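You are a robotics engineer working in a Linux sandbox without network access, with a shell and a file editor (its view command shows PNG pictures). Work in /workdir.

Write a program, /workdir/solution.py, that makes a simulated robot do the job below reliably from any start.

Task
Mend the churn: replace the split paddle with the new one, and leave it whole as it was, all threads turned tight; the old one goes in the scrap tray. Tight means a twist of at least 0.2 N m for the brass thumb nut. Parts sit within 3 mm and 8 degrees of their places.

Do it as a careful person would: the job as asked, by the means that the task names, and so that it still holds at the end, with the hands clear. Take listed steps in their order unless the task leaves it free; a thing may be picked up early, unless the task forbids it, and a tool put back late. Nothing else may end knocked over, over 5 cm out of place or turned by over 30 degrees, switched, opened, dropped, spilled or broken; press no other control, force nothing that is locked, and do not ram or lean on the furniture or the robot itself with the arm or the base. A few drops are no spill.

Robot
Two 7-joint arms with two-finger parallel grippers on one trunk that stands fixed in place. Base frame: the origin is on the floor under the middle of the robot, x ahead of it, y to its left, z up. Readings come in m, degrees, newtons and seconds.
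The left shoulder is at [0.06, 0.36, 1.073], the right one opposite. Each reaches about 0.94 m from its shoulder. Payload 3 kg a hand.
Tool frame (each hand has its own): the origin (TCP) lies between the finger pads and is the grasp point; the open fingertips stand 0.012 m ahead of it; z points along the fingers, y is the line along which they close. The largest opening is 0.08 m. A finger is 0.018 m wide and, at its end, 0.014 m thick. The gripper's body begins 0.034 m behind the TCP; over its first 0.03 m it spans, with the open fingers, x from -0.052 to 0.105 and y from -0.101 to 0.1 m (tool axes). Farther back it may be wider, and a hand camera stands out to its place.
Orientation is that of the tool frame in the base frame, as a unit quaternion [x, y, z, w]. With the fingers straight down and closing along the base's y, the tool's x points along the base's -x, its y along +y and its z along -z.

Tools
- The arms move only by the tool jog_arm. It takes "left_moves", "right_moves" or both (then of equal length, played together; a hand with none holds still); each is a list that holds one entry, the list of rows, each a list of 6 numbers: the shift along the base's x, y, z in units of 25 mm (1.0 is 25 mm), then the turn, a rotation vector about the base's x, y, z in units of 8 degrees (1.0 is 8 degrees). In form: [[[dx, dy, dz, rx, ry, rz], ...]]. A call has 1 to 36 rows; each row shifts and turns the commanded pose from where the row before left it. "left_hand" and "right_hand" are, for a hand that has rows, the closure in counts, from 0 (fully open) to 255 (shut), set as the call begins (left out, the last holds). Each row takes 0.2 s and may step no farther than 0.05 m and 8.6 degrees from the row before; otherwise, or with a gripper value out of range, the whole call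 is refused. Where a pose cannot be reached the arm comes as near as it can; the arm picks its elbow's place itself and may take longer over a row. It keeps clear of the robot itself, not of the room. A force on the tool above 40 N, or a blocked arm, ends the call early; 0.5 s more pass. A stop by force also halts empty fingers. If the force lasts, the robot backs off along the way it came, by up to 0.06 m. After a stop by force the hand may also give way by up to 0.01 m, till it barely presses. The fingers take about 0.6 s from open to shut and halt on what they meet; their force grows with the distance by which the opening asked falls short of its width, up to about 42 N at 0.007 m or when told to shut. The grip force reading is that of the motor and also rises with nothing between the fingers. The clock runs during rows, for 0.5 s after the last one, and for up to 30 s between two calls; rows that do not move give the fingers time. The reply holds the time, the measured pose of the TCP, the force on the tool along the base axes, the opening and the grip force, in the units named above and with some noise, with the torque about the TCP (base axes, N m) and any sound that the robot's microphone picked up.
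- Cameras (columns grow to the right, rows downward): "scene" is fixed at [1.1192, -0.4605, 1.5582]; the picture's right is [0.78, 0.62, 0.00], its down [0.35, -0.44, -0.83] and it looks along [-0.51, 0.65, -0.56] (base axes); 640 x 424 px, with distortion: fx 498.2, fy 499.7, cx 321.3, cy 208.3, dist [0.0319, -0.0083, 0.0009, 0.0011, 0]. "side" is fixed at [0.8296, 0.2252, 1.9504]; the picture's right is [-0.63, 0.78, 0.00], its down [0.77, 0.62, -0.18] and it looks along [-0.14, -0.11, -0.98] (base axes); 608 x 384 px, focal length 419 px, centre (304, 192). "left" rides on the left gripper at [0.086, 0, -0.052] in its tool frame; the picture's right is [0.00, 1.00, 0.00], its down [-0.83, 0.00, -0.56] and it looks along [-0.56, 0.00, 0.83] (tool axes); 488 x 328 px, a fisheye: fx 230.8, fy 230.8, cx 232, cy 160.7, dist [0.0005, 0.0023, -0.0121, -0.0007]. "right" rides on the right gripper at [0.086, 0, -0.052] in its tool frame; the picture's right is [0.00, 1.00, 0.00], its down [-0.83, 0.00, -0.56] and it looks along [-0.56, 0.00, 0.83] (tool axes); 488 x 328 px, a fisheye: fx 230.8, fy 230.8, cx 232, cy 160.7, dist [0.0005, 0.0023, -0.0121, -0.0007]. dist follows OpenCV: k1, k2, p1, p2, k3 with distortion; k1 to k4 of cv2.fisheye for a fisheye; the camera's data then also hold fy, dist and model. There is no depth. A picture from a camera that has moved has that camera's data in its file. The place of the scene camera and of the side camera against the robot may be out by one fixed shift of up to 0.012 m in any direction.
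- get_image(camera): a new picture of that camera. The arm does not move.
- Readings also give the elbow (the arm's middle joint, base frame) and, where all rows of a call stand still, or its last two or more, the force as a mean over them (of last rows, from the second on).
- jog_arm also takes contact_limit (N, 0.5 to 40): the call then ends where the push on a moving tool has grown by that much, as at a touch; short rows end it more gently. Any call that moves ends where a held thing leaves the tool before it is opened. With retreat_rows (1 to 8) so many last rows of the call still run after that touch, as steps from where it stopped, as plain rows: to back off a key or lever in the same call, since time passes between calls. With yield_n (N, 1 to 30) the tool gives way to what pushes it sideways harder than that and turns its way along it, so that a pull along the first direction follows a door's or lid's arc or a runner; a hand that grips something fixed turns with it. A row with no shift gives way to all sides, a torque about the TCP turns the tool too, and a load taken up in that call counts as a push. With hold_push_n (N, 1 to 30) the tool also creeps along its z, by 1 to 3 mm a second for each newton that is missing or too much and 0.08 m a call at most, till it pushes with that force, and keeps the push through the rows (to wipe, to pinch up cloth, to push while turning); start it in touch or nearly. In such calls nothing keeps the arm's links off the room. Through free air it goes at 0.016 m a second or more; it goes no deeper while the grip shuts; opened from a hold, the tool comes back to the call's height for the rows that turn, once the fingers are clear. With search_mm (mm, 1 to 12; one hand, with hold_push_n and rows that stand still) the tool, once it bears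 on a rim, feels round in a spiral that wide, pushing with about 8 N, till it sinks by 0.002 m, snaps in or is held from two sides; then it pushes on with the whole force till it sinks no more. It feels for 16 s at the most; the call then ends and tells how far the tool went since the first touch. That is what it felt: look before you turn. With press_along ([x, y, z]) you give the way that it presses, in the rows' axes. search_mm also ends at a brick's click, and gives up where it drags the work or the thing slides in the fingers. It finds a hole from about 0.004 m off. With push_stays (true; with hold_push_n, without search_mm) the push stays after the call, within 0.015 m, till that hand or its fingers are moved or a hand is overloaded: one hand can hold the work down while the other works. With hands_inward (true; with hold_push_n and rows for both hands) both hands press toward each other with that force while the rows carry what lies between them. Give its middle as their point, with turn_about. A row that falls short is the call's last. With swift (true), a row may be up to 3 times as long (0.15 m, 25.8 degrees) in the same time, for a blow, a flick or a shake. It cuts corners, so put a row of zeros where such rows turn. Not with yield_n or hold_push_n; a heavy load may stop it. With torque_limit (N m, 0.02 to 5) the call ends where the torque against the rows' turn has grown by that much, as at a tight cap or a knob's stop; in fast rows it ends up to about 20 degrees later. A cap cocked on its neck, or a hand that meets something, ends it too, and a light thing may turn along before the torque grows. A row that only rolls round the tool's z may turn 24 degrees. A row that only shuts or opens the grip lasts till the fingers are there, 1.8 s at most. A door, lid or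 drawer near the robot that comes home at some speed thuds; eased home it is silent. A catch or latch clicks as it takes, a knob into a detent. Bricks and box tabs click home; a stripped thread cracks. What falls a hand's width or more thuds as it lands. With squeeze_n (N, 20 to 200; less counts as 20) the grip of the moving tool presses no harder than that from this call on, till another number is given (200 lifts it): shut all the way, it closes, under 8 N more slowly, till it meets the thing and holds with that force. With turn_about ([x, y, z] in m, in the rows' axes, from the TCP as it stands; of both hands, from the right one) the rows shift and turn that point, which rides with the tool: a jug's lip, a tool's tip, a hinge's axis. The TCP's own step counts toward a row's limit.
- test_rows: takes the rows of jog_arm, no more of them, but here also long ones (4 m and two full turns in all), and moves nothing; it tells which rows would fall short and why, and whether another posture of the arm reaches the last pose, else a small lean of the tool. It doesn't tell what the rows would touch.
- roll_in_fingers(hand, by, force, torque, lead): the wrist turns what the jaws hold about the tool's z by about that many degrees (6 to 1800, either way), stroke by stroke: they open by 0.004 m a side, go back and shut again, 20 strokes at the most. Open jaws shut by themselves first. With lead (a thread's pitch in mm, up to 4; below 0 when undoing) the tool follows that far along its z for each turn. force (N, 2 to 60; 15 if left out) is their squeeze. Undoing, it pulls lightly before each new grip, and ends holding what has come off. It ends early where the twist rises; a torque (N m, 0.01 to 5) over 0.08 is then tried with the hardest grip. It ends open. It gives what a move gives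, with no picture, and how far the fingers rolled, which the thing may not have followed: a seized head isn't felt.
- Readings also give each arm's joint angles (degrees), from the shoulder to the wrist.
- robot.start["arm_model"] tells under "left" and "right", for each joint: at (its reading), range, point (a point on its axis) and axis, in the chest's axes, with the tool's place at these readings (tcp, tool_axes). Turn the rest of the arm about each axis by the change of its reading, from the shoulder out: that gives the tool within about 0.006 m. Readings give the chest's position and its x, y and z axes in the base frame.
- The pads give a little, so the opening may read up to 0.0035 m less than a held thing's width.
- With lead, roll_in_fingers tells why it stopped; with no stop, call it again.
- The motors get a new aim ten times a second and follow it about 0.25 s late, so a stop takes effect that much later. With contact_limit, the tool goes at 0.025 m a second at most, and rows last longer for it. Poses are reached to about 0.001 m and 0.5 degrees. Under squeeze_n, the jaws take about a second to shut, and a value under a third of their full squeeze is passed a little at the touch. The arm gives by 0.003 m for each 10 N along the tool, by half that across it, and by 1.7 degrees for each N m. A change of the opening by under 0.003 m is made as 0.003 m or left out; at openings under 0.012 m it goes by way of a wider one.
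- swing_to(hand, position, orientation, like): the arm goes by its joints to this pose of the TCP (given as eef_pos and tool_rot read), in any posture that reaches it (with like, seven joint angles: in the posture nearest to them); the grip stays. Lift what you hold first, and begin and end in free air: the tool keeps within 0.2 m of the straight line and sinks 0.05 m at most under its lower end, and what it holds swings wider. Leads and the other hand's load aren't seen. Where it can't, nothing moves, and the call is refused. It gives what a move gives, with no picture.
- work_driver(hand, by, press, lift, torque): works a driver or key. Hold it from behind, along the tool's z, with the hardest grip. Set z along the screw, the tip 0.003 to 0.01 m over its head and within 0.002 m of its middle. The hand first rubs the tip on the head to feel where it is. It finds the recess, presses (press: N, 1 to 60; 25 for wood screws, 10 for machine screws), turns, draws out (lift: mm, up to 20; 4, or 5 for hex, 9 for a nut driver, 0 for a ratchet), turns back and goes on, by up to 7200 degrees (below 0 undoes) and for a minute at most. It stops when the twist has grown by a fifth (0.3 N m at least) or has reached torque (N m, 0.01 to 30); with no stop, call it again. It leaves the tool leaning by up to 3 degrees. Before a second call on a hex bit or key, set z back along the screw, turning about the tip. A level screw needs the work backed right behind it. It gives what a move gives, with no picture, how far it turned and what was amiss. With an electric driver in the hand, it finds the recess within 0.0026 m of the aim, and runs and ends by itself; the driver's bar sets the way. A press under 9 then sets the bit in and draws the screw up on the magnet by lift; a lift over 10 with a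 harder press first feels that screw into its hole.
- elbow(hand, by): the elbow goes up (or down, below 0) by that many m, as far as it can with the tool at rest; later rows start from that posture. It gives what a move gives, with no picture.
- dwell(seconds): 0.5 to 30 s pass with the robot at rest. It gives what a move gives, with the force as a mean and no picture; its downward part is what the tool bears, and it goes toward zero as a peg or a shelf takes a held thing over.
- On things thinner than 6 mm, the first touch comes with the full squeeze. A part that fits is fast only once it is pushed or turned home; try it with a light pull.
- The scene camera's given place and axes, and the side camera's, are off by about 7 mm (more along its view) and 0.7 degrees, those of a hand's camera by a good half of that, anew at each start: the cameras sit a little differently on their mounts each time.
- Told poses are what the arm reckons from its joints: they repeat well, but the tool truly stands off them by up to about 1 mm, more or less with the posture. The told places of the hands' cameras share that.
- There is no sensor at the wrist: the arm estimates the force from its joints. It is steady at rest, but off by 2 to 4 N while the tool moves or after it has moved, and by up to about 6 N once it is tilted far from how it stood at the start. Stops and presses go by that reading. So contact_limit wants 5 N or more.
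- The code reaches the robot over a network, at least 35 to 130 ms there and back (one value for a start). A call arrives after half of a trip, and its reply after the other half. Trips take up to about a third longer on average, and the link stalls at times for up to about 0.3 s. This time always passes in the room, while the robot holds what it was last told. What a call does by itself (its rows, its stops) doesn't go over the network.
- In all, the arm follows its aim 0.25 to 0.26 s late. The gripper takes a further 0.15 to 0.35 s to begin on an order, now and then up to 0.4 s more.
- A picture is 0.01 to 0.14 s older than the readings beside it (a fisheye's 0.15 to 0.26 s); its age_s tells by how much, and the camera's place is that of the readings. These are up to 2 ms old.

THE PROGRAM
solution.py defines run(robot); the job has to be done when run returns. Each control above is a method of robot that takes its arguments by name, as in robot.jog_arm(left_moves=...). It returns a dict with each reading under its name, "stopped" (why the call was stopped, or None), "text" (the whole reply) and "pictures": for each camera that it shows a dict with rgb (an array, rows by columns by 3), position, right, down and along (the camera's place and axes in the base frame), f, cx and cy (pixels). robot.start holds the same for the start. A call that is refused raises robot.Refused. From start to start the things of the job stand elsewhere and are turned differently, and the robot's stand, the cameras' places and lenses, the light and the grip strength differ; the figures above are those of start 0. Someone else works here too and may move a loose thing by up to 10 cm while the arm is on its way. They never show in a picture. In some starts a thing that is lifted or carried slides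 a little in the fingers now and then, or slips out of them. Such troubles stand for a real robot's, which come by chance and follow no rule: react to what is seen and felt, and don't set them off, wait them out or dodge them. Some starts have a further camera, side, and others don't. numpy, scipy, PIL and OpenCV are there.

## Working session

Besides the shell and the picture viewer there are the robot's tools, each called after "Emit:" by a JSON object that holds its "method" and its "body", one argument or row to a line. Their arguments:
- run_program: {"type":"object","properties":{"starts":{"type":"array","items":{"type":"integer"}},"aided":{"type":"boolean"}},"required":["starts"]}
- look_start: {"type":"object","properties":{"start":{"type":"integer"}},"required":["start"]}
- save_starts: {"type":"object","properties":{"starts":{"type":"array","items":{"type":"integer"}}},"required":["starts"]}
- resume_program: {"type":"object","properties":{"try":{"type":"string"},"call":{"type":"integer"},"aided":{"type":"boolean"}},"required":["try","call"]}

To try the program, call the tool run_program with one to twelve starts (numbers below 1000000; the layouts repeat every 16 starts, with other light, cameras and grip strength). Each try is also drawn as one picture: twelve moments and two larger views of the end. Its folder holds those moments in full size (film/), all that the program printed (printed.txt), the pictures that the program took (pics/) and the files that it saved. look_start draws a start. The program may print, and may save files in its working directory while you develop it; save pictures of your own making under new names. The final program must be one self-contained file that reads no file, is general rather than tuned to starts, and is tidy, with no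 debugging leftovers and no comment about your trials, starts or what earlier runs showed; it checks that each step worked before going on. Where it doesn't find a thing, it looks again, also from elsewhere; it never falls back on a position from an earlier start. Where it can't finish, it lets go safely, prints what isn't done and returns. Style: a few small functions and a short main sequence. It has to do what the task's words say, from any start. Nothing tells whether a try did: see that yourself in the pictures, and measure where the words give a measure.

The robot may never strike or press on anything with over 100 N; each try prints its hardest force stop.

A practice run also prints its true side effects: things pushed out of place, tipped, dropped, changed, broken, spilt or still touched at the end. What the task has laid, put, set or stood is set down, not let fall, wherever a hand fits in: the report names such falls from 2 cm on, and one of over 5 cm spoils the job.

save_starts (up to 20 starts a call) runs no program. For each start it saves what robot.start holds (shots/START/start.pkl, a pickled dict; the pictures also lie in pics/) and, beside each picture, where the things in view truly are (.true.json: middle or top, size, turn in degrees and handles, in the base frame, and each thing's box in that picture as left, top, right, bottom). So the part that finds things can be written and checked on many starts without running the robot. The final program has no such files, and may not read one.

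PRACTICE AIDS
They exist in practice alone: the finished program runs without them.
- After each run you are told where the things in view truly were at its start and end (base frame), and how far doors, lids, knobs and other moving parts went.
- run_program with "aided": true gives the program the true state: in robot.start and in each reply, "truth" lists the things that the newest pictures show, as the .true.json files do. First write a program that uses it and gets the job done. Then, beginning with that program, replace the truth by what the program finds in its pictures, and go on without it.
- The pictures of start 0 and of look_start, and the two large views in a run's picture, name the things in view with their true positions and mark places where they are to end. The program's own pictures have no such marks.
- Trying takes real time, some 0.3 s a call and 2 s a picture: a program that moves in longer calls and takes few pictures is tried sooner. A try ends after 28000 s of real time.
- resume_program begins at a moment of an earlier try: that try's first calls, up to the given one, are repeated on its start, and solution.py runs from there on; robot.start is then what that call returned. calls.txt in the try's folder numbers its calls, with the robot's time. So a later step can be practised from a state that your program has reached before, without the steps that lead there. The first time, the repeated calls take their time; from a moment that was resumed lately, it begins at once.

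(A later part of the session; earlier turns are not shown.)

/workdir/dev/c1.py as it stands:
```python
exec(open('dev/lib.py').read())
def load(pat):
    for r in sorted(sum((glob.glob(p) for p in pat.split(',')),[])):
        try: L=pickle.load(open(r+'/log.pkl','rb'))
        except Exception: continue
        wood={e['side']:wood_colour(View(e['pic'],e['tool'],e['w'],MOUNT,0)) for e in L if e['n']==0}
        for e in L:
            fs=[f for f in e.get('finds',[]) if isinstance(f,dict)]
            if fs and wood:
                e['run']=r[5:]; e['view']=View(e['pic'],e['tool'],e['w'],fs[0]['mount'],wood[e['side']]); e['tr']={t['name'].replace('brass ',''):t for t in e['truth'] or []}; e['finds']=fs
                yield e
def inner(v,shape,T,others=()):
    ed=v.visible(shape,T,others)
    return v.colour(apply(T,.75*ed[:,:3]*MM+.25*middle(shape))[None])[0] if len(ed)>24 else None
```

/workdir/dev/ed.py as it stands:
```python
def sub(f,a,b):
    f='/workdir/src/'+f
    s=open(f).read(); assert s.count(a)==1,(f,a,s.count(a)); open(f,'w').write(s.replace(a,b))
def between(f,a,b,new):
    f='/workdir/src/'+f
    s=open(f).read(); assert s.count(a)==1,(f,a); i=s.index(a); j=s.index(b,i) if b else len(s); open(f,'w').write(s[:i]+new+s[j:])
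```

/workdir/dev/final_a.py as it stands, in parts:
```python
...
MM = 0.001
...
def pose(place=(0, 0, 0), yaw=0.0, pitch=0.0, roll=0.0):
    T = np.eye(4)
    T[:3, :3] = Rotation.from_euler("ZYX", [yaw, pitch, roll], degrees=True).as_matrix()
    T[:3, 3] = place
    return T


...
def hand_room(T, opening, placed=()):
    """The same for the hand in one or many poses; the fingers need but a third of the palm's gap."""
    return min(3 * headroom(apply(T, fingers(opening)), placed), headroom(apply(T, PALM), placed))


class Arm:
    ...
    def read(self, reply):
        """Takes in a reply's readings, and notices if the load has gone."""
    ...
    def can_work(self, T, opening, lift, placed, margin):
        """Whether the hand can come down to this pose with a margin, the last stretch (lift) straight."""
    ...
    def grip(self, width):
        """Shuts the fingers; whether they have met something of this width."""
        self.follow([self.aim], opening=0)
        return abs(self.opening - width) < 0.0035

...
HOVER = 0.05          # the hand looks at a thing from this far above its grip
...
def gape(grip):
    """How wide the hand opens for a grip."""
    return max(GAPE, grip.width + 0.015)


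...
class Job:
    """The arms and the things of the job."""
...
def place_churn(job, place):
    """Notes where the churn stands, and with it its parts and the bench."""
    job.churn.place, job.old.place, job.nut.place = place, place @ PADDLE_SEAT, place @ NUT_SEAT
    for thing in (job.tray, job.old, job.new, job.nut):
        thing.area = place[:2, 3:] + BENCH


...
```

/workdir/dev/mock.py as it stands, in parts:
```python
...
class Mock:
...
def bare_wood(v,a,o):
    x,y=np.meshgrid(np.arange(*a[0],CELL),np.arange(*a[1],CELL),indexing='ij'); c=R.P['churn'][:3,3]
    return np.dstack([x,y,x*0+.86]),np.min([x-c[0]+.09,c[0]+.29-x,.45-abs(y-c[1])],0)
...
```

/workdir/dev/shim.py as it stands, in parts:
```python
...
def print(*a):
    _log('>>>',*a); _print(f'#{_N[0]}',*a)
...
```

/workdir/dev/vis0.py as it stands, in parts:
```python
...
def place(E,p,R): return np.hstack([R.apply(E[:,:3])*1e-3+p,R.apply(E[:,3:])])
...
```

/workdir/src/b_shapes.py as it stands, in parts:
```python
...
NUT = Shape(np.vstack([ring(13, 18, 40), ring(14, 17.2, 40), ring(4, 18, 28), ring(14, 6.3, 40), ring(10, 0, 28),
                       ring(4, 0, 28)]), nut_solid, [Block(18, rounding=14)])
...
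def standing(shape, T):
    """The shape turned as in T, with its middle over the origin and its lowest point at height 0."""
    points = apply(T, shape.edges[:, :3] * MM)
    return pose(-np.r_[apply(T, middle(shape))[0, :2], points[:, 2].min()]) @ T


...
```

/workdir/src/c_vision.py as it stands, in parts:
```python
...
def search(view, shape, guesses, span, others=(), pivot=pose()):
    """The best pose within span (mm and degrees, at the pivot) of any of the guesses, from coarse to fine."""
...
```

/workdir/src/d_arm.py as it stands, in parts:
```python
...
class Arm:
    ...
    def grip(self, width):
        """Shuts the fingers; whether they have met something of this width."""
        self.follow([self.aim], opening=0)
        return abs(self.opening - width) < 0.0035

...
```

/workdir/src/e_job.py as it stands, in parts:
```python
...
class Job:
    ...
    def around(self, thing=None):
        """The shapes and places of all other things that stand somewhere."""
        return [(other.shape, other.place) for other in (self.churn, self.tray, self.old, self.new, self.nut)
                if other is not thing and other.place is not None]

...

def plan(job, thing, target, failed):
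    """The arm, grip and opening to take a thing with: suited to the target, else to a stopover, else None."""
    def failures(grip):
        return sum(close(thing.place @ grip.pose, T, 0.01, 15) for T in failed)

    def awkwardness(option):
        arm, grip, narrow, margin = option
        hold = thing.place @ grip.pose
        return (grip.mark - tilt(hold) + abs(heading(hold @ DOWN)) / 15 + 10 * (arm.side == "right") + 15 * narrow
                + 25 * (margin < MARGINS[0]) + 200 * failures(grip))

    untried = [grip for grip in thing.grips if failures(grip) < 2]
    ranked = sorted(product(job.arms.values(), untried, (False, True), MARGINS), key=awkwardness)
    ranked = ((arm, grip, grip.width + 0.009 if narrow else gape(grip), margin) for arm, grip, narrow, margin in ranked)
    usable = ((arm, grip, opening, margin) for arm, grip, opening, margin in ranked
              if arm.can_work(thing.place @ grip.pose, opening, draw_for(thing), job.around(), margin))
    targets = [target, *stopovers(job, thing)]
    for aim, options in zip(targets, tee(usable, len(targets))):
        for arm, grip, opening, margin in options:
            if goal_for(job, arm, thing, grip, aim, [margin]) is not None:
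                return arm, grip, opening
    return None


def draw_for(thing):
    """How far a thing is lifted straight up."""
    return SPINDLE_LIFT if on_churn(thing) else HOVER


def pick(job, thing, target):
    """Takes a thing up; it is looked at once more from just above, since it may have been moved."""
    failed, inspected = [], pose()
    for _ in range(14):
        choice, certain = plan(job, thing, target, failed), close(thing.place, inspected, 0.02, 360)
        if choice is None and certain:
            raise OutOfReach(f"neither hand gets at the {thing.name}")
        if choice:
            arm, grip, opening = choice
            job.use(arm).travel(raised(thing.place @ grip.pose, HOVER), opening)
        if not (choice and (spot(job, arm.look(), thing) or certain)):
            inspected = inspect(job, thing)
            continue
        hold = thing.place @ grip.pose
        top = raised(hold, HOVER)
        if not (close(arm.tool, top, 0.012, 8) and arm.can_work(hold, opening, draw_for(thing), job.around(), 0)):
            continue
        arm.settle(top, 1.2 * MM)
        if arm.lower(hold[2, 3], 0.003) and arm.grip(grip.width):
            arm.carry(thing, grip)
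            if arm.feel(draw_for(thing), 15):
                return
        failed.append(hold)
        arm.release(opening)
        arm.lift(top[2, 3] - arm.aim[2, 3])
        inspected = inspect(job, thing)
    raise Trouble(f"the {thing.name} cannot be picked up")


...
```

View /workdir/runs/031_start105/film.png

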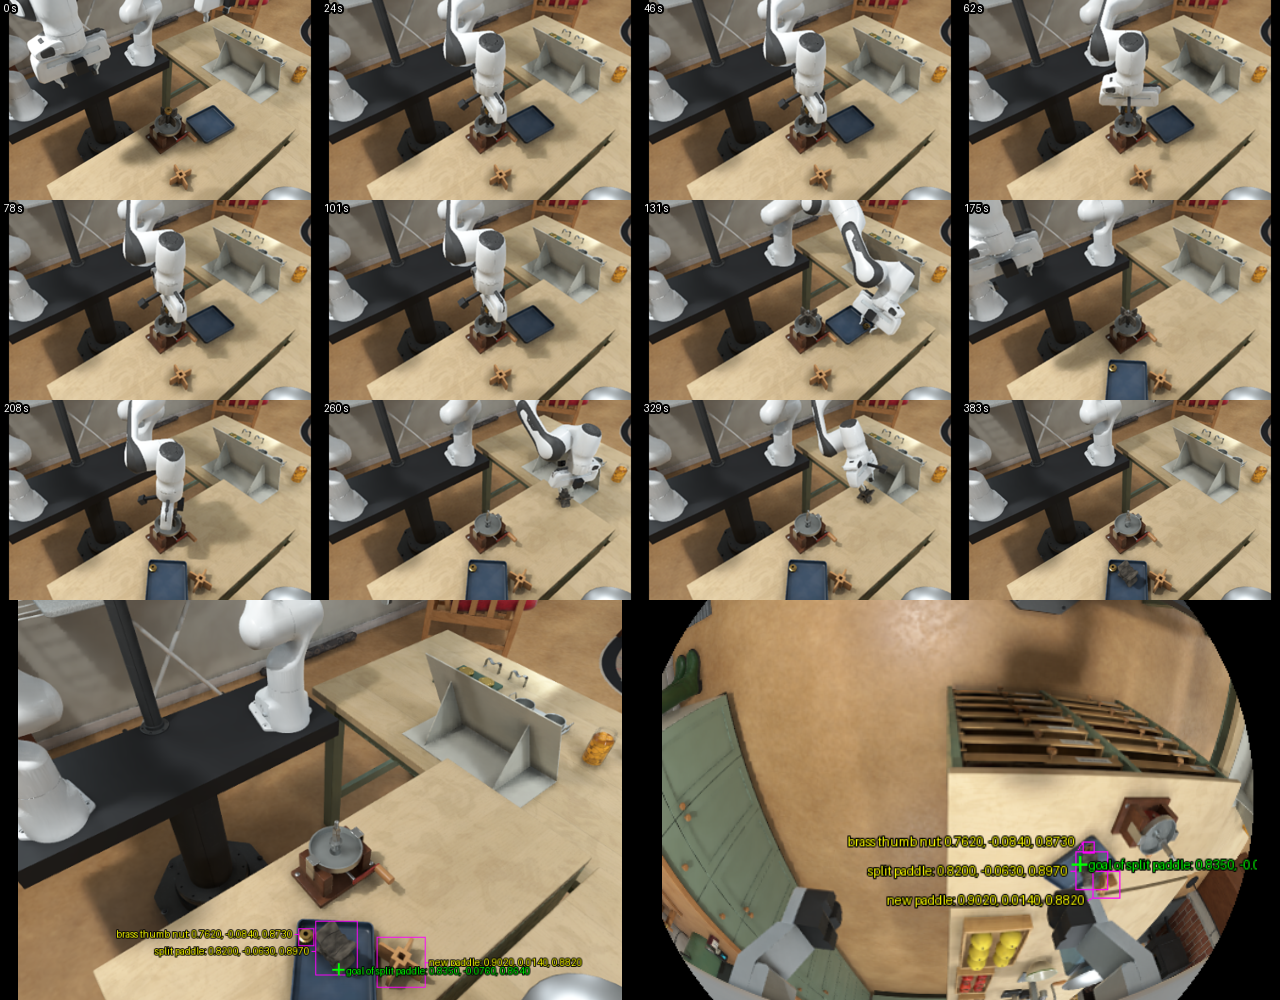

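```bash
cd /workdir; ls runs/031_start105 runs/031_start105/pics | tr '\n' ' '; sed -n '52,100p' runs/031_start105/calls.txt | cut -c1-200
```

```text
runs/031_start105: calls.txt film film.png pics printed.txt solution.py  runs/031_start105/pics: 000_left.json 000_left.png 000_right.json 000_right.png 000_scene.json 000_scene.png 000_side.json 000_side.png 004_left.json 004_left.png 007_left.json 007_left.png 080_left.json 080_left.png 083_left.json 083_left.png 094_left.json 094_left.png 097_left.json 097_left.png 099_left.json 099_left.png 102_left.json 102_left.png 104_left.json 104_left.png 108_right.json 108_right.png 110_right.json 110_right.png 113_right.json 113_right.png 115_right.json 115_right.png 119_left.json 119_left.png 130_left.json 130_left.png 133_left.json 133_left.png 143_left.json 143_left.png 145_left.json 145_left.png 148_left.json 148_left.png 156_left.json 156_left.png 158_left.json 158_left.png 160_left.json 160_left.png 166_left.json 166_left.png 169_left.json 169_left.png 171_left.json 171_left.png 180_left.json 180_left.png 187_left.json 187_left.png 189_left.json 189_left.png 52 94.4 s jog_arm
53 95.2 s jog_arm
54 96.0 s jog_arm
55 97.4 s jog_arm
56 100.6 s jog_arm
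57 102.2 s jog_arm
58 103.5 s jog_arm
59 105.2 s jog_arm
60 106.3 s dwell
61 107.4 s jog_arm
62 107.5 s get_image
63 119.5 s jog_arm
64 119.6 s get_image
65 122.7 s jog_arm
66 125.5 s jog_arm
67 131.2 s jog_arm
68 132.5 s jog_arm
69 135.3 s jog_arm
70 142.0 s jog_arm
71 143.2 s dwell
72 144.2 s jog_arm
73 144.3 s get_image
74 154.9 s jog_arm
75 155.0 s get_image
76 158.8 s jog_arm
77 158.9 s get_image
78 164.2 s jog_arm
79 164.3 s get_image
80 168.0 s jog_arm
81 168.1 s get_image
82 172.7 s jog_arm
83 175.1 s jog_arm
84 175.2 s get_image
85 178.1 s jog_arm
86 178.2 s get_image
87 185.9 s jog_arm
88 186.1 s get_image
89 189.8 s jog_arm
90 189.9 s get_image
91 196.9 s jog_arm
92 201.6 s jog_arm
93 201.7 s get_image
94 202.6 s jog_arm
95 203.4 s jog_arm
96 206.0 s jog_arm
97 207.7 s jog_arm
98 209.1 s jog_arm
99 212.7 s jog_arm
100 214.2 s jog_arm
```

```bash
cd /workdir; ls runs/031_start105/film; python3 - <<'E'
import cv2,numpy as np,glob
d='runs/031_start105/'
a=[cv2.resize(cv2.imread(d+f'pics/{n}_left.png'),None,fx=1.3,fy=1.3,interpolation=cv2.INTER_CUBIC) for n in('080','083','094','097')]
cv2.imwrite('view/a.png',np.vstack([np.hstack(a[:2]),np.hstack(a[2:])]))
E
cat runs/031_start105/pics/083_left.json | head -c 600
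```

```text
00_0s.png
01_24s.png
02_46s.png
03_62s.png
04_78s.png
05_101s.png
06_131s.png
07_175s.png
08_208s.png
09_260s.png
10_329s.png
11_383s.png
{"position": [0.8057, 0.3768, 0.931], "right": [1.0, -0.0005, 0.0033], "down": [-0.0032, -0.4337, 0.9011], "along": [0.001, -0.9011, -0.4337], "f": 230.8, "cx": 232.0, "cy": 160.7, "fy": 230.8, "dist": [0.0005, 0.0023, -0.0121, -0.0007], "model": "fisheye", "age_s": 0.165}
```

View /workdir/view/a.png

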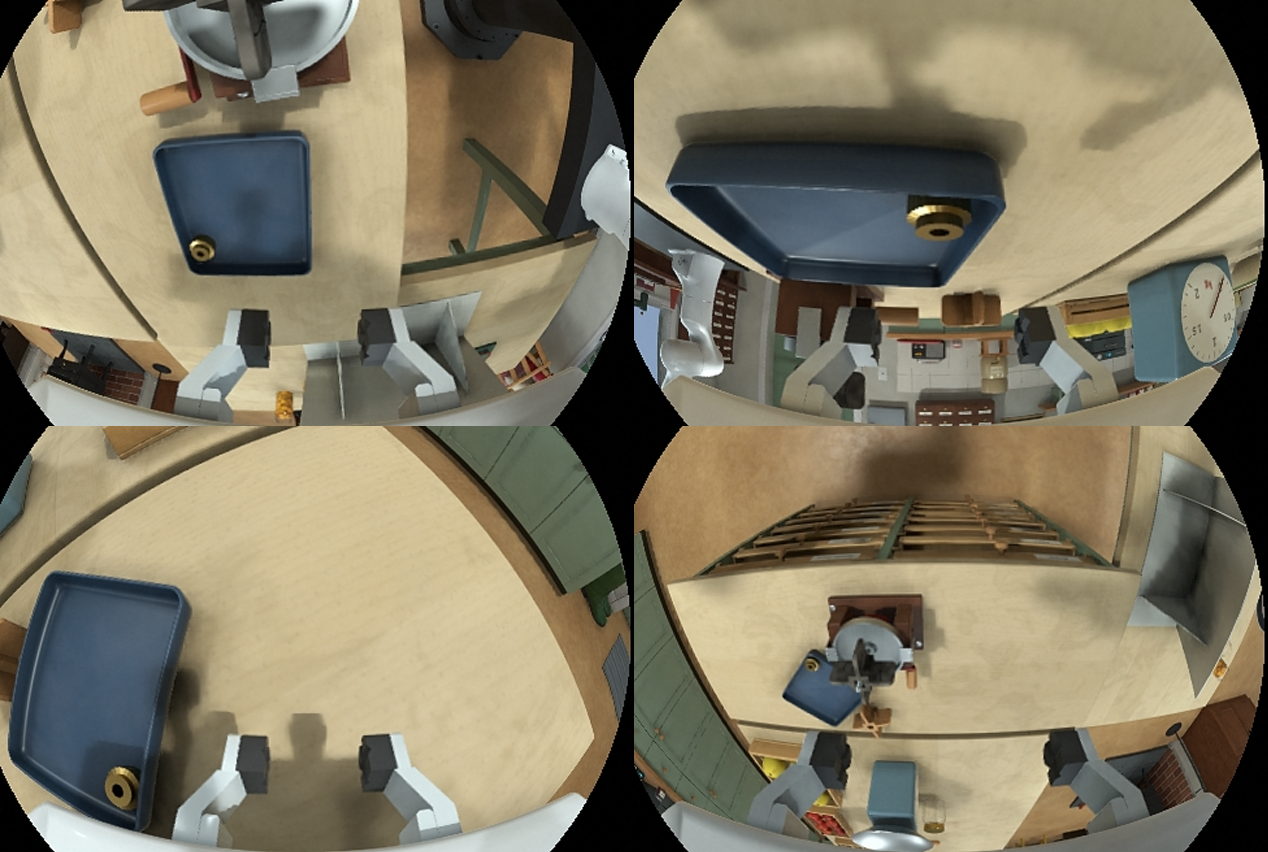

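```bash
cd /workdir; cat dev/p4.py; cat dev/lib.py | head -30; python3 - <<'E'
import re,glob,collections
c=collections.Counter()
for f in glob.glob('/workdir/runs/02[2-9]*/log.txt')+glob.glob('/workdir/runs/030*/log.txt'):
    w=None
    for l in open(f):
        m=re.search(r'plan \w+ w ([\d.]+)',l)
        if m: w=float(m.group(1))
        m=re.search(r"_hand':255}.* w([\d.]+) g",l)
        if m and w: c[(w,round((float(m.group(1))-w)*2000)/2)]+=1; w=None
for k in sorted(c): print(k,c[k],end='; ')
E
```

```text
import sys
exec(open('dev/mock.py').read().split('_plan=plan')[0])
rng=np.random.default_rng(int(sys.argv[3]) if len(sys.argv)>3 else 0)
what=sys.argv[1]; res=[]
for it in range(int(sys.argv[2])):
    R=Mock(it%16); job=Job(R); place_churn(job,R.P['churn']); job.tray.place=R.P['scrap tray']; job.new.place=R.P['new paddle']
    job.bare=[p[::5,::5] for p in bare_wood(None,job.nut.area+(.02,-.02),None)]
    th=job.nut if what=='nut' else job.old if what=='old' else job.new
    if what!='nut': job.old.place=job.tray.place@pose((0,0,.004)); job.nut.place=parking(job,job.nut).places[0]
    while 1:
        t=rng.choice([0,59,90,180],p=[.3,.1,.3,.3]) if what=='nut' else rng.choice([0,90])
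        S=standing(th.shape,pose(yaw=rng.uniform(0,360) if what=='nut' else rng.uniform(90,270),pitch=t)@pose(yaw=0 if what=='nut' else 45))
        rel=np.r_[rng.normal(0,.1,2),0]
        if not(-.09<rel[0]<.29): continue
        p=R.P['churn'][:3,3]+rel; lv=ground(p[None],job.around(th))[0]
        T=pose(p+(0,0,lv+1e-4))@S
        if clearance(apply(T,th.shape.edges[:,:3]*MM),job.around(th)).min()>0 and (lv<.005 or abs(lv-.075)<.001 and what=='nut'): break
    th.place=T; chain=[]; t0=time.time()
    target=parking(job,th) if what=='nut' else Target(job.churn,[PADDLE_SEAT],90,SPINDLE_LIFT,.0025)
    if what=='old': target=Target(job.tray,[pose((x,y,.005)) for x,y in [(0,0),(0,.015),(0,-.015),(.02,0),(-.02,0)]],30,HOVER,.007,None)
    try:
        for k in range(4):
            r=plan(job,th,target,[])
            if r is None: raise Trouble('no grip')
            arm,grip,op=r; job.arm=arm; arm.aim=th.place@grip.pose; a=180-tilt(arm.aim)
            for j,aim in enumerate([target,*stopovers(job,th)]):
                g=goal_for(job,arm,th,grip,aim,MARGINS)
                if g is not None: break
            chain.append(f'{arm.side[0]} w{grip.width*1e3:.0f} o{op*1e3:.0f} {a:.0f}>{180-tilt(g@grip.pose):.0f} t{aim.tilt}')
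            if j==0: break
            if aim.tilt is None: th.place=g; continue
            rest={0:0,10:0,20:0,90:90,100:90,180:180}[aim.tilt]
            hd=np.degrees(np.arctan2(g[1,2],g[0,2]))
            th.place=pose((*apply(g,middle(th.shape))[0,:2],.86))@standing(th.shape,pose(yaw=hd,pitch=rest)@pose(yaw=0 if what=='nut' else 45))
        ok=j==0
    except Trouble as e: ok=False; chain.append(str(e))
    res.append(ok); print('OK  ' if ok else 'FAIL','cx',R.P['churn'][0,3],'tilt',t,'rel',(rel[:2]*1e3).round(),'lv',round(lv*1e3),chain,'%.1fs'%(time.time()-t0))
print(np.mean(res))
import glob,pickle,json,time
import numpy as np
np.set_printoptions(precision=4, suppress=True, linewidth=170)
exec(''.join(open(f).read() for f in sorted(glob.glob('/workdir/src/*.py'))))
def tool_of(rep,side):
    T=np.eye(4); T[:3,:3]=Rotation.from_quat(rep[side+'_tool_rot']).as_matrix(); T[:3,3]=rep[side+'_eef_pos']; return T
def view_of(rep,side,mount=None):
    return View(rep['pictures'][side],tool_of(rep,side),rep[side+'_gripper_width'],MOUNT if mount is None else mount,0)
def start_truth(i):
    d={}
    for f in glob.glob(f'/workdir/shots/{i}/pics/*.true.json'):
        for t in json.load(open(f))['things']: d[t['name']]=t
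    return d
def overlay(v,items,sc=2,box=None,text=''):
    im=cv2.resize(v.lens['rgb'][:,:,::-1],None,fx=sc,fy=sc,interpolation=cv2.INTER_CUBIC)
    for it in items:
        shape,T=it[:2]
        if T is None: continue
        e=shape.edges if shape is v.hand else v.visible(shape,T,it[2] if len(it)>2 else ())
        for u in v.pixels(apply(inv(v.camera)@T,e[:,:3]*MM)): cv2.circle(im,tuple(((u+.5)*sc*16-8).astype(int).tolist()),12,(0,255,0),-1,shift=4)
    if box: im=im[int(box[1]*sc):int(box[3]*sc),int(box[0]*sc):int(box[2]*sc)].copy()
    cv2.putText(im,text,(4,14),0,.5,(0,0,255),1)
    return im
def grid(ims,cols,f='/workdir/view/a.png'):
    ims=list(ims)
    while len(ims)%cols: ims.append(ims[0]*0)
    cv2.imwrite(f,np.vstack([np.hstack(ims[i:i+cols]) for i in range(0,len(ims),cols)]))
def six(T): return np.r_[T[:3,3]/MM,Rotation.from_matrix(T[:3,:3]).as_rotvec(degrees=True)].round(2)
```

```bash
cd /workdir; python3 - <<'E'
import re,glob,collections
c=collections.Counter()
for f in glob.glob('/workdir/runs/02[2-9]*/log.txt')+glob.glob('/workdir/runs/030*/log.txt'):
    w=None
    for l in open(f):
        m=re.search(r'plan \w+ w ([\d.]+)',l)
        if m: w=float(m.group(1))
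        m=re.search(r"_hand': 255}.* w([\d.]+) g",l)
        if m and w: c[(w,round((float(m.group(1))-w)*2000)/2)]+=1; w=None
for k in sorted(c): print(k,c[k],end='; ')
exec(open('/workdir/dev/ed.py').read())
sub('e_job.py','''def plan(job, thing, target, failed):''','''def can_take(job, arm, thing, grip, opening, margin):
    """Whether the hand gets to a thing with this grip, and its fingers meet nothing else as they shut."""
    hold = thing.place @ grip.pose
    return arm.can_work(hold, opening, draw_for(thing), job.around(), margin) and all(
        hand_room(hold, width, job.around(thing)) > margin for width in np.linspace(grip.width, opening, 8))


def plan(job, thing, target, failed):''')
sub('e_job.py','''    usable = ((arm, grip, opening, margin) for arm, grip, opening, margin in ranked
              if arm.can_work(thing.place @ grip.pose, opening, draw_for(thing), job.around(), margin))
''','''    usable = ((arm, grip, opening, margin) for arm, grip, opening, margin in ranked
              if can_take(job, arm, thing, grip, opening, margin))
''')
sub('e_job.py','''arm.can_work(hold, opening, draw_for(thing), job.around(), 0)):''','''can_take(job, arm, thing, grip, opening, 0)):''')
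E
echo; (timeout 500 python3 dev/p4.py nut 100 > /tmp/n.txt &  timeout 500 python3 dev/p4.py paddle 80 > /tmp/p.txt; wait); grep -E "FAIL|^[01]\." /tmp/n.txt /tmp/p.txt | cut -c1-150
```

```text
(0.006, 0.0) 2; (0.0272, -0.5) 32; (0.0272, 0.0) 90; (0.0272, 0.5) 2; (0.0368, 0.0) 181; (0.044, -0.5) 3; (0.044, 0.0) 2; (0.065, -65.0) 1; (0.065, -1.5) 2; 
/tmp/n.txt:FAIL cx 0.73 tilt 180 rel [130.  95.] lv 0 ['no grip'] 0.5s
/tmp/n.txt:FAIL cx 0.68 tilt 0 rel [  36. -121.] lv 0 ['no grip'] 1.3s
/tmp/n.txt:FAIL cx 0.68 tilt 90 rel [174. -50.] lv 0 ['no grip'] 0.3s
/tmp/n.txt:FAIL cx 0.73 tilt 180 rel [107.   5.] lv 0 ['no grip'] 0.5s
/tmp/n.txt:FAIL cx 0.68 tilt 0 rel [280. -48.] lv 0 ['no grip'] 0.4s
/tmp/n.txt:FAIL cx 0.68 tilt 59 rel [-47. 138.] lv 0 ['no grip'] 0.5s
/tmp/n.txt:FAIL cx 0.68 tilt 90 rel [130. -35.] lv 0 ['no grip'] 0.4s
/tmp/n.txt:FAIL cx 0.68 tilt 59 rel [ -32. -122.] lv 0 ['no grip'] 0.5s
/tmp/n.txt:FAIL cx 0.73 tilt 90 rel [64. 75.] lv 0 ['no grip'] 0.4s
/tmp/n.txt:FAIL cx 0.68 tilt 180 rel [120.  64.] lv 0 ['no grip'] 0.6s
/tmp/n.txt:FAIL cx 0.68 tilt 180 rel [103.  18.] lv 0 ['no grip'] 0.7s
/tmp/n.txt:FAIL cx 0.68 tilt 180 rel [147.  -5.] lv 0 ['no grip'] 0.6s
/tmp/n.txt:FAIL cx 0.63 tilt 0 rel [84. 99.] lv 0 ['no grip'] 1.1s
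/tmp/n.txt:FAIL cx 0.68 tilt 180 rel [ 95. -38.] lv 0 ['no grip'] 0.8s
/tmp/n.txt:FAIL cx 0.68 tilt 90 rel [102. -15.] lv 0 ['no grip'] 0.4s
/tmp/n.txt:FAIL cx 0.73 tilt 90 rel [211. -35.] lv 0 ['no grip'] 0.3s
/tmp/n.txt:FAIL cx 0.73 tilt 90 rel [108. -94.] lv 0 ['no grip'] 0.3s
/tmp/n.txt:FAIL cx 0.68 tilt 180 rel [ 84. -10.] lv 0 ['no grip'] 0.7s
/tmp/n.txt:FAIL cx 0.68 tilt 90 rel [107.  33.] lv 0 ['no grip'] 0.5s
/tmp/n.txt:FAIL cx 0.68 tilt 59 rel [-19. 152.] lv 0 ['no grip'] 0.4s
/tmp/n.txt:FAIL cx 0.68 tilt 0 rel [ 81. -20.] lv 0 ['no grip'] 1.1s
/tmp/n.txt:FAIL cx 0.68 tilt 90 rel [128.  28.] lv 0 ['no grip'] 0.4s
/tmp/n.txt:FAIL cx 0.68 tilt 0 rel [ 80. -50.] lv 0 ['no grip'] 1.2s
/tmp/n.txt:FAIL cx 0.68 tilt 0 rel [107. -48.] lv 0 ['no grip'] 0.8s
/tmp/n.txt:FAIL cx 0.68 tilt 90 rel [181.  10.] lv 0 ['no grip'] 0.3s
/tmp/n.txt:FAIL cx 0.68 tilt 59 rel [124.  36.] lv 0 ['no grip'] 0.3s
/tmp/n.txt:FAIL cx 0.68 tilt 0 rel [136.  55.] lv 0 ['no grip'] 0.8s
/tmp/n.txt:FAIL cx 0.68 tilt 180 rel [ 75. -69.] lv 0 ['no grip'] 0.8s
/tmp/n.txt:FAIL cx 0.68 tilt 180 rel [127.  48.] lv 0 ['no grip'] 0.6s
/tmp/n.txt:FAIL cx 0.68 tilt 90 rel [119. -35.] lv 0 ['no grip'] 0.4s
/tmp/n.txt:FAIL cx 0.73 tilt 180 rel [ 75. -40.] lv 0 ['no grip'] 0.6s
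/tmp/n.txt:FAIL cx 0.68 tilt 0 rel [212. -30.] lv 0 ['no grip'] 0.4s
/tmp/n.txt:FAIL cx 0.68 tilt 59 rel [-69. -64.] lv 0 ['no grip'] 0.5s
/tmp/n.txt:FAIL cx 0.63 tilt 59 rel [ -50. -104.] lv 0 ['no grip'] 0.5s
/tmp/n.txt:FAIL cx 0.68 tilt 90 rel [223.  -5.] lv 0 ['no grip']
/tmp/p.txt:FAIL cx 0.68 tilt 90 rel [280. -48.] lv 0 ['no grip'] 0.2s
/tmp/p.txt:FAIL cx 0.68 tilt 90 rel [238.  20.] lv 0 ['no grip'] 0.2s
/tmp/p.txt:FAIL cx 0.68 tilt 90 rel [223.  -5.] lv 0 ['no grip'] 0.2s
/tmp/p.txt:0.9625
```

```bash
cd /workdir; cut -c1-4 /tmp/n.txt | sort | uniq -c; grep OK /tmp/n.txt | awk '{print $NF}' | sort -rn | head -8 | tr '\n' ' '; grep OK /tmp/n.txt | sort -k1,1 | awk '{t=$NF+0; if(t>12)print}' | cut -c1-210 | head -8
```

```text
     35 FAIL
     60 OK  
36.0s 24.5s 21.0s 19.3s 19.1s 16.5s 16.4s 15.7s OK   cx 0.63 tilt 180 rel [ -61. -230.] lv 0 ['l w27 o54 30>50 t100', 'l w27 o54 30>50 t10', 'l w27 o54 10>10 t0'] 36.0s
OK   cx 0.63 tilt 180 rel [ 25. 103.] lv 0 ['l w27 o54 30>50 t100', 'l w27 o54 0>0 t90', 'l w27 o54 30>50 t10', 'l w27 o54 0>0 t0'] 15.7s
OK   cx 0.68 tilt 180 rel [  29. -151.] lv 0 ['l w27 o54 30>50 t100', 'r w27 o54 30>50 t10', 'l w27 o54 10>10 t0'] 14.1s
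OK   cx 0.68 tilt 180 rel [ -78. -134.] lv 0 ['l w27 o54 30>50 t100', 'r w27 o54 30>50 t10', 'l w27 o54 10>10 t0'] 19.3s
OK   cx 0.68 tilt 180 rel [ 57. 238.] lv 4 ['l w27 o54 30>50 t100', 'l w27 o54 30>50 t10', 'l w27 o54 10>10 t0'] 13.6s
OK   cx 0.68 tilt 180 rel [ 69. -76.] lv 0 ['r w27 o54 40>40 tNone', 'r w27 o54 30>50 t100', 'r w27 o54 30>50 t10', 'l w27 o54 10>10 t0'] 16.5s
OK   cx 0.68 tilt 180 rel [-29. 157.] lv 0 ['l w27 o54 30>50 t100', 'r w27 o54 20>50 t20', 'l w27 o54 10>10 t0'] 14.0s
OK   cx 0.68 tilt 180 rel [-48. 139.] lv 0 ['l w27 o54 30>50 t100', 'l w27 o54 30>50 t10', 'l w27 o54 0>0 t0'] 13.7s
```

```bash
cd /workdir; python3 - <<'E'
exec(open('/workdir/dev/ed.py').read())
sub('d_arm.py','return abs(self.opening - width) < 0.0035','return -0.0035 < self.opening - width < 0.002')
E
cat > dev/p8.py <<'E'
# nut in the tray: which spots get a grip, with and without the sweep check
import sys
exec(open('dev/mock.py').read().split('_plan=plan')[0])
R=Mock(9); job=Job(R); place_churn(job,R.P['churn']); job.tray.place=R.P['scrap tray']; job.new.place=R.P['new paddle']
job.bare=[p[::5,::5] for p in bare_wood(None,job.nut.area+(.02,-.02),None)]
th=job.nut; S=standing(NUT,pose(pitch=int(sys.argv[1])))
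def anygrip(sweep):
    for g in th.grips:
        for arm in job.arms.values():
            for op in (gape(g),g.width+.009):
                if (can_take(job,arm,th,g,op,.003) if sweep else arm.can_work(th.place@g.pose,op,HOVER,job.around(),.003)): return True
    return False
for y in (50,42,34,20,0,-20,-34,-42,-50):
    row=''
    for x in (-60,-52,-44,-30,0,30,44,52,60):
        th.place=job.tray.place@pose((x*MM,y*MM,.0041))@S
        row+=' #' if anygrip(1) else ' !' if anygrip(0) else ' .'
    print(row)
print(job.tray.place[:2,:2].round(1))
E
(python3 dev/p8.py 0 > /tmp/a0 & python3 dev/p8.py 180 > /tmp/a1; wait); paste /tmp/a0 /tmp/a1
```

```text
 ! ! ! # # ! ! ! !	 ! ! ! # # ! ! ! !
 ! . . # # . . . .	 ! . . # # . . . .
 ! . . # # # . . .	 ! . . # # # . . .
 # # # # # # # # #	 # # # # # # # # #
 # # # # # # # # #	 # # # # # # # # #
 # # # # # # # # #	 # # # # # # # # #
 ! . . # # # . . .	 ! . . # # # . . .
 ! . . # # . . . .	 ! . . # # . . . .
 ! ! ! # # ! ! ! !	 ! ! ! # # ! ! ! !
[[-0.1  1. ]	[[-0.1  1. ]
 [-1.  -0.1]]	 [-1.  -0.1]]
```

```bash
cd /workdir; for f in runs/029*/log.txt runs/030*/log.txt; do awk -v f=$f '/^=====/{s=$2} /^#/{n=$1} /find_in_hand/{h=n} /find .*: None/{print f,s,n,(h==n?"HOLDING":""),$2,$3}' $f; done | sed 's/runs.//; s/.log.txt//' | column -t | head -40; grep -h "find_in_hand" -A1 runs/029*/log.txt runs/030*/log.txt | grep "find scrap" | grep -o "support [0-9.]*" | sort | awk '{printf "%s ",$2}'; echo;  grep -h "find_in_hand" runs/029*/log.txt runs/030*/log.txt | sed -E 's/ *find_in_hand ([a-z]+).*support ([0-9.]+).*/\1 \2/' | sort | awk '{a[$1]=a[$1]" "$2} END{for(k in a)print k,a[k]}'
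```

```text
0.66 0.68 0.70 0.71 0.72 0.72 0.74 0.75 0.75 0.75 0.79 0.79 0.80 0.80 0.84 0.88 0.92 0.92 0.92 0.92 0.93 0.96 0.97 0.97 0.99 0.99 1.00 
new  0.30 0.56 0.60 0.62 0.63 0.65 0.65 0.65 0.66 0.67 0.67 0.69 0.70 0.70 0.70 0.70 0.71 0.72 0.72 0.75 0.76 0.76 0.78 0.78 0.79 0.84
thumb  0.73 0.77 0.77 0.77 0.79 0.81 0.81 0.82 0.82 0.84 0.84 0.84 0.84 0.85 0.85 0.86 0.86 0.86 0.87 0.87 0.87 0.88 0.88 0.88 0.88 0.88 0.88 0.89 0.89 0.89 0.89 0.90 0.90 0.90 0.90 0.90 0.90 0.91 0.91 0.91 0.91 0.91 0.91 0.93 0.93 0.93 0.94 0.94
split  0.49 0.50 0.56 0.56 0.56 0.58 0.58 0.59 0.59 0.61 0.61 0.61 0.62 0.62 0.62 0.62 0.63 0.63 0.63 0.63 0.64 0.65 0.65 0.66 0.69 0.70 0.71bash: column: command not found
```

```bash
cd /workdir; for f in runs/029*/log.txt runs/030*/log.txt; do awk -v f=$f '/^=====/{s=$2} /^#/{n=$1} /find_in_hand/{h=n} /find .*: None/{print f,s,n,(h==n?"HOLDING":""),$2,$3}' $f; done | sed 's/runs.//; s/.log.txt//' | head -40; grep -l "find_in_hand new.*support 0.30" runs/029*/log.txt runs/030*/log.txt | while read f; do echo $f; grep -B3 -A12 "find_in_hand new.*support 0.30" $f | sed -E "s/ T\[[^]]*\]//; s/truth.*'new paddle': (\([^)]*\)).*/truth \1/" | cut -c1-200; done
```

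```text
029_start24 survey #1  new paddle:
030_start65 survey #1  scrap tray:
030_start65 survey #3  scrap tray:
030_start67 survey #1  new paddle:
runs/029_start14/log.txt
#87 t167.6 R jog_ n14 d[22.5,267.8,123.9,0.0,0.0,-28.3] {} -> [679.8,50.4,1068.1,-45.3,0.3,0.2] F[2.4,1.0,-1.8] w0.0358 g17.9 q7 80.0 
#88 t167.6 R get_ n0 d[0.0,0.0,0.0,0.0,0.0,0.0] {'camera': 'right'} -> [679.8,50.4,1068.1,-45.3,0.3,0.2] F[2.4,1.0,-1.8] w0.0358 g17.9 q7 80.0 
      truth ([0.679, 0.05, 1.04], -84.0, 4)
      find_in_hand new paddle: ([678.7, 52.2, 1025.8, 4.1, -0.2, -0.3], 'mid', [678.6, 52.3, 1047.8], 'tilt 0') support 0.30 cpu 0.7
      find_near churn: ([679.1, 50.5, 860.8, 0.2, 0.0, 0.0], 'mid', [679.1, 50.5, 905.1], 'tilt 0') support 0.76 cpu 0.1
#89 t169.3 R jog_ n1 d[-0.7,0.6,0.4,-0.0,-0.0,0.6] {} -> [679.8,50.4,1067.9,-44.8,-0.0,-0.1] F[3.2,0.4,-1.7] w0.0358 g17.4 q7 79.6 
#90 t170.2 R jog_ n1 d[-0.5,0.1,1.3,0.1,-0.0,-0.0] {} -> [678.8,51.1,1069.9,-44.7,0.1,-0.1] F[0.2,-1.7,-1.5] w0.0358 g17.4 q7 79.6 
#91 t171.1 R jog_ n1 d[0.2,-0.4,-0.1,0.0,-0.1,-0.1] {} -> [678.6,49.8,1069.6,-44.8,0.1,-0.1] F[1.6,-0.5,-0.9] w0.0358 g18.2 q7 79.6 
#92 t171.9 R jog_ n1 d[0.4,0.5,0.1,0.0,-0.1,-0.0] {} -> [679.8,50.5,1069.4,-44.8,-0.2,0.4] F[-0.1,-0.8,-0.6] w0.0358 g17.9 q7 79.7 
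#93 t173.9 R jog_ n15 d[0.0,0.0,-72.6,-0.0,-0.0,-0.0] {'contact_limit': 8} -> [680.1,51.8,1049.4,-44.9,-0.5,0.7] F[0.2,0.4,-0.5] w0.0358 g17.8 q7 79.9 STOP stopped in row 7 (right hand): the force on 
#94 t175.2 R jog_ n11 d[0.0,0.0,-52.6,-0.0,-0.0,0.0] {'contact_limit': 8} -> [680.1,51.4,1049.4,-45.0,-0.2,0.8] F[1.1,-0.2,-0.5] w0.0358 g17.8 q7 79.9 STOP stopped in row 3 (right hand): the force on 
#95 t181.8 R jog_ n2 d[0.0,0.0,0.0,0.0,0.0,0.0] {'hold_push_n': 7,'search_mm': 4,'press_along': [0,0,-1]} -> [682.0,51.4,1042.0,-48.5,0.4,-0.5] F[0.1,0.1,-1.3] w0.0358 g17.6 q7 82.9 STOP stopped in ro
      | the right tool went since the first touch: [0.0022, 0.0, -0.0074]
#96 t183.6 R jog_ n6 d[0.0,0.0,27.8,-0.0,-0.0,-0.0] {'contact_limit': 20} -> [681.8,51.2,1069.7,-48.4,0.4,-0.5] F[-0.2,-0.6,-1.6] w0.0358 g18.1 q7 82.8 
#97 t184.7 R jog_ n2 d[-2.2,-1.5,-0.4,0.1,-0.7,3.1] {} -> [679.3,49.7,1069.7,-45.4,0.1,0.1] F[1.7,-0.9,-1.3] w0.0358 g18.0 q7 80.1 
#98 t184.7 R get_ n0 d[0.0,0.0,0.0,0.0,0.0,0.0] {'camera': 'right'} -> [679.3,49.7,1069.7,-45.4,0.1,0.1] F[1.7,-0.9,-1.3] w0.0358 g18.0 q7 80.1 
```

```bash
cd /workdir; awk '/^#98 /{f=1} /^#109 /{f=0} f' runs/029_start14/log.txt | sed -E "s/ T\[[^]]*\]//; s/truth.*'new paddle': (\([^)]*\)).*/truth \1/" | cut -c1-190; cat dev/c15.py | head -30; python3 dev/c15.py 029_start14#88 029_start14#98
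```

```text
#98 t184.7 R get_ n0 d[0.0,0.0,0.0,0.0,0.0,0.0] {'camera': 'right'} -> [679.3,49.7,1069.7,-45.4,0.1,0.1] F[1.7,-0.9,-1.3] w0.0358 g18.0 q7 80.1 
      truth ([0.678, 0.05, 1.042], -84.0, 3)
      find_in_hand new paddle: ([678.0, 49.8, 1021.1, 6.9, 0.3, -1.9], 'mid', [678.0, 50.6, 1043.1], 'tilt 2') support 0.66 cpu 0.6
      find_near churn: ([679.3, 50.4, 860.9, 0.3, 0.0, 0.0], 'mid', [679.3, 50.4, 905.3], 'tilt 0') support 0.92 cpu 0.1
#99 t186.8 R jog_ n3 d[1.1,-1.9,13.6,2.1,-0.1,-7.3] {} -> [680.6,48.3,1082.9,-52.4,1.6,1.4] F[2.6,-1.0,-0.9] w0.0358 g18.3 q7 86.0 
#100 t186.8 R get_ n0 d[0.0,0.0,0.0,0.0,0.0,0.0] {'camera': 'right'} -> [680.6,48.3,1082.9,-52.4,1.6,1.4] F[2.6,-1.0,-0.9] w0.0358 g18.3 q7 86.0 
      truth ([0.68, 0.049, 1.056], -91.0, 1)
      find_in_hand new paddle: ([679.2, 48.8, 1034.2, -1.1, 0.5, -1.3], 'mid', [679.4, 49.3, 1056.2], 'tilt 1') support 0.78 cpu 0.0
      find_near churn: ([679.0, 50.6, 860.9, 0.1, 0.0, 0.0], 'mid', [679.0, 50.6, 905.2], 'tilt 0') support 0.87 cpu 0.1
#101 t187.9 R jog_ n1 d[-1.0,1.1,0.6,1.3,-0.4,1.5] {} -> [679.8,48.4,1083.7,-51.3,2.2,2.8] F[1.3,-0.9,-2.6] w0.0358 g18.5 q7 84.8 
#102 t188.8 R jog_ n1 d[0.1,0.4,-0.1,-0.1,0.1,0.1] {} -> [680.1,49.6,1083.9,-50.8,2.0,2.3] F[-0.1,-0.4,-1.4] w0.0358 g18.3 q7 84.4 
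#103 t189.7 R jog_ n1 d[-0.1,-0.4,-0.2,0.2,-0.0,-0.3] {} -> [680.1,49.4,1083.6,-51.3,2.7,2.7] F[0.0,-0.3,-1.7] w0.0358 g18.3 q7 84.7 
#104 t193.3 R jog_ n15 d[0.0,0.0,-73.0,-0.0,-0.0,-0.0] {'contact_limit': 8} -> [680.5,48.6,1013.4,-51.3,2.7,2.8] F[0.2,-2.5,5.0] w0.0358 g17.5 q7 84.3 
#105 t194.8 R jog_ n1 d[0.0,0.0,0.0,0.0,0.0,0.0] {'right_hand': 83} -> [680.3,48.6,1013.3,-51.3,2.7,2.5] F[-0.7,-1.5,0.4] w0.0539 g0.0 q7 84.3 
#106 t196.0 R jog_ n3 d[0.0,0.0,50.0,-0.0,-0.0,-0.0] {} -> [679.8,49.0,1059.8,-51.3,2.7,2.5] F[0.4,-1.5,-0.6] w0.0539 g0.0 q7 84.5 
#107 t196.0 R get_ n0 d[0.0,0.0,0.0,0.0,0.0,0.0] {'camera': 'right'} -> [679.8,49.0,1059.8,-51.3,2.7,2.5] F[0.4,-1.5,-0.6] w0.0539 g0.0 q7 84.5 
      truth ([0.68, 0.05, 0.986], -90.0, 0)
      find new paddle: ([679.5, 49.8, 964.1, -0.3, 0.0, 0.0], 'mid', [679.5, 49.8, 986.1], 'tilt 0') support 0.88 cpu 0.1
   places {'churn': [679.8, 49.9, 860.4, -0.4, 0.0, 0.0], 'scrap tray': [794.6, 232.5, 858.2, 94.8, 0.0, 0.0], 'split paddle': [795.2, 232.7, 863.4, 4.6, 0.0, 0.0], 'new paddle': [679.5, 49.
===== seat_nut
      plan left w 0.0272 open 0.054 hand [657.8, 196.1, 875.7, -120.0, 0.0, 0.0] cpu 0.1
#108 t201.0 R jog_ n20 d[-259.9,-469.1,189.8,-3.3,-1.1,51.3] {} -> [419.4,-419.7,1250.2,0.3,0.2,0.0] F[0.2,-1.4,0.2] w0.0539 g0.1 q7 -0.7 
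# c15.py run#n ... : picture with logged find and tint
import sys
exec(open('dev/c1.py').read())
ims=[]
for a in sys.argv[1:]:
    r,n=a.split('#'); n,_,k=n.partition('+')
    e=[e for e in load('runs/'+r) if e['n']>=int(n)][int(k or 0)]; v=e['view']; f=[f for f in e['finds'] if f['f']=='find'] or e['finds']; f=f[0]
    sh,cue={'split paddle':(PADDLE,weathered),'new paddle':(PADDLE,orange),'thumb nut':(NUT,brassy),'scrap tray':(TRAY,blue),'churn':(CHURN,darkness)}[f['thing']]
    im=overlay(v,[(sh,f['r'][0])],1,None,f"{r}#{e['n']} {f['r'][1]:.2f}")
    t=cv2.resize((v.bringing_out(cue).tint*255).astype(np.uint8),None,fx=.3,fy=.3,interpolation=cv2.INTER_AREA); im[-t.shape[0]:,:t.shape[1]]=t[...,None]
    ims.append(im)
grid(ims,3)
```

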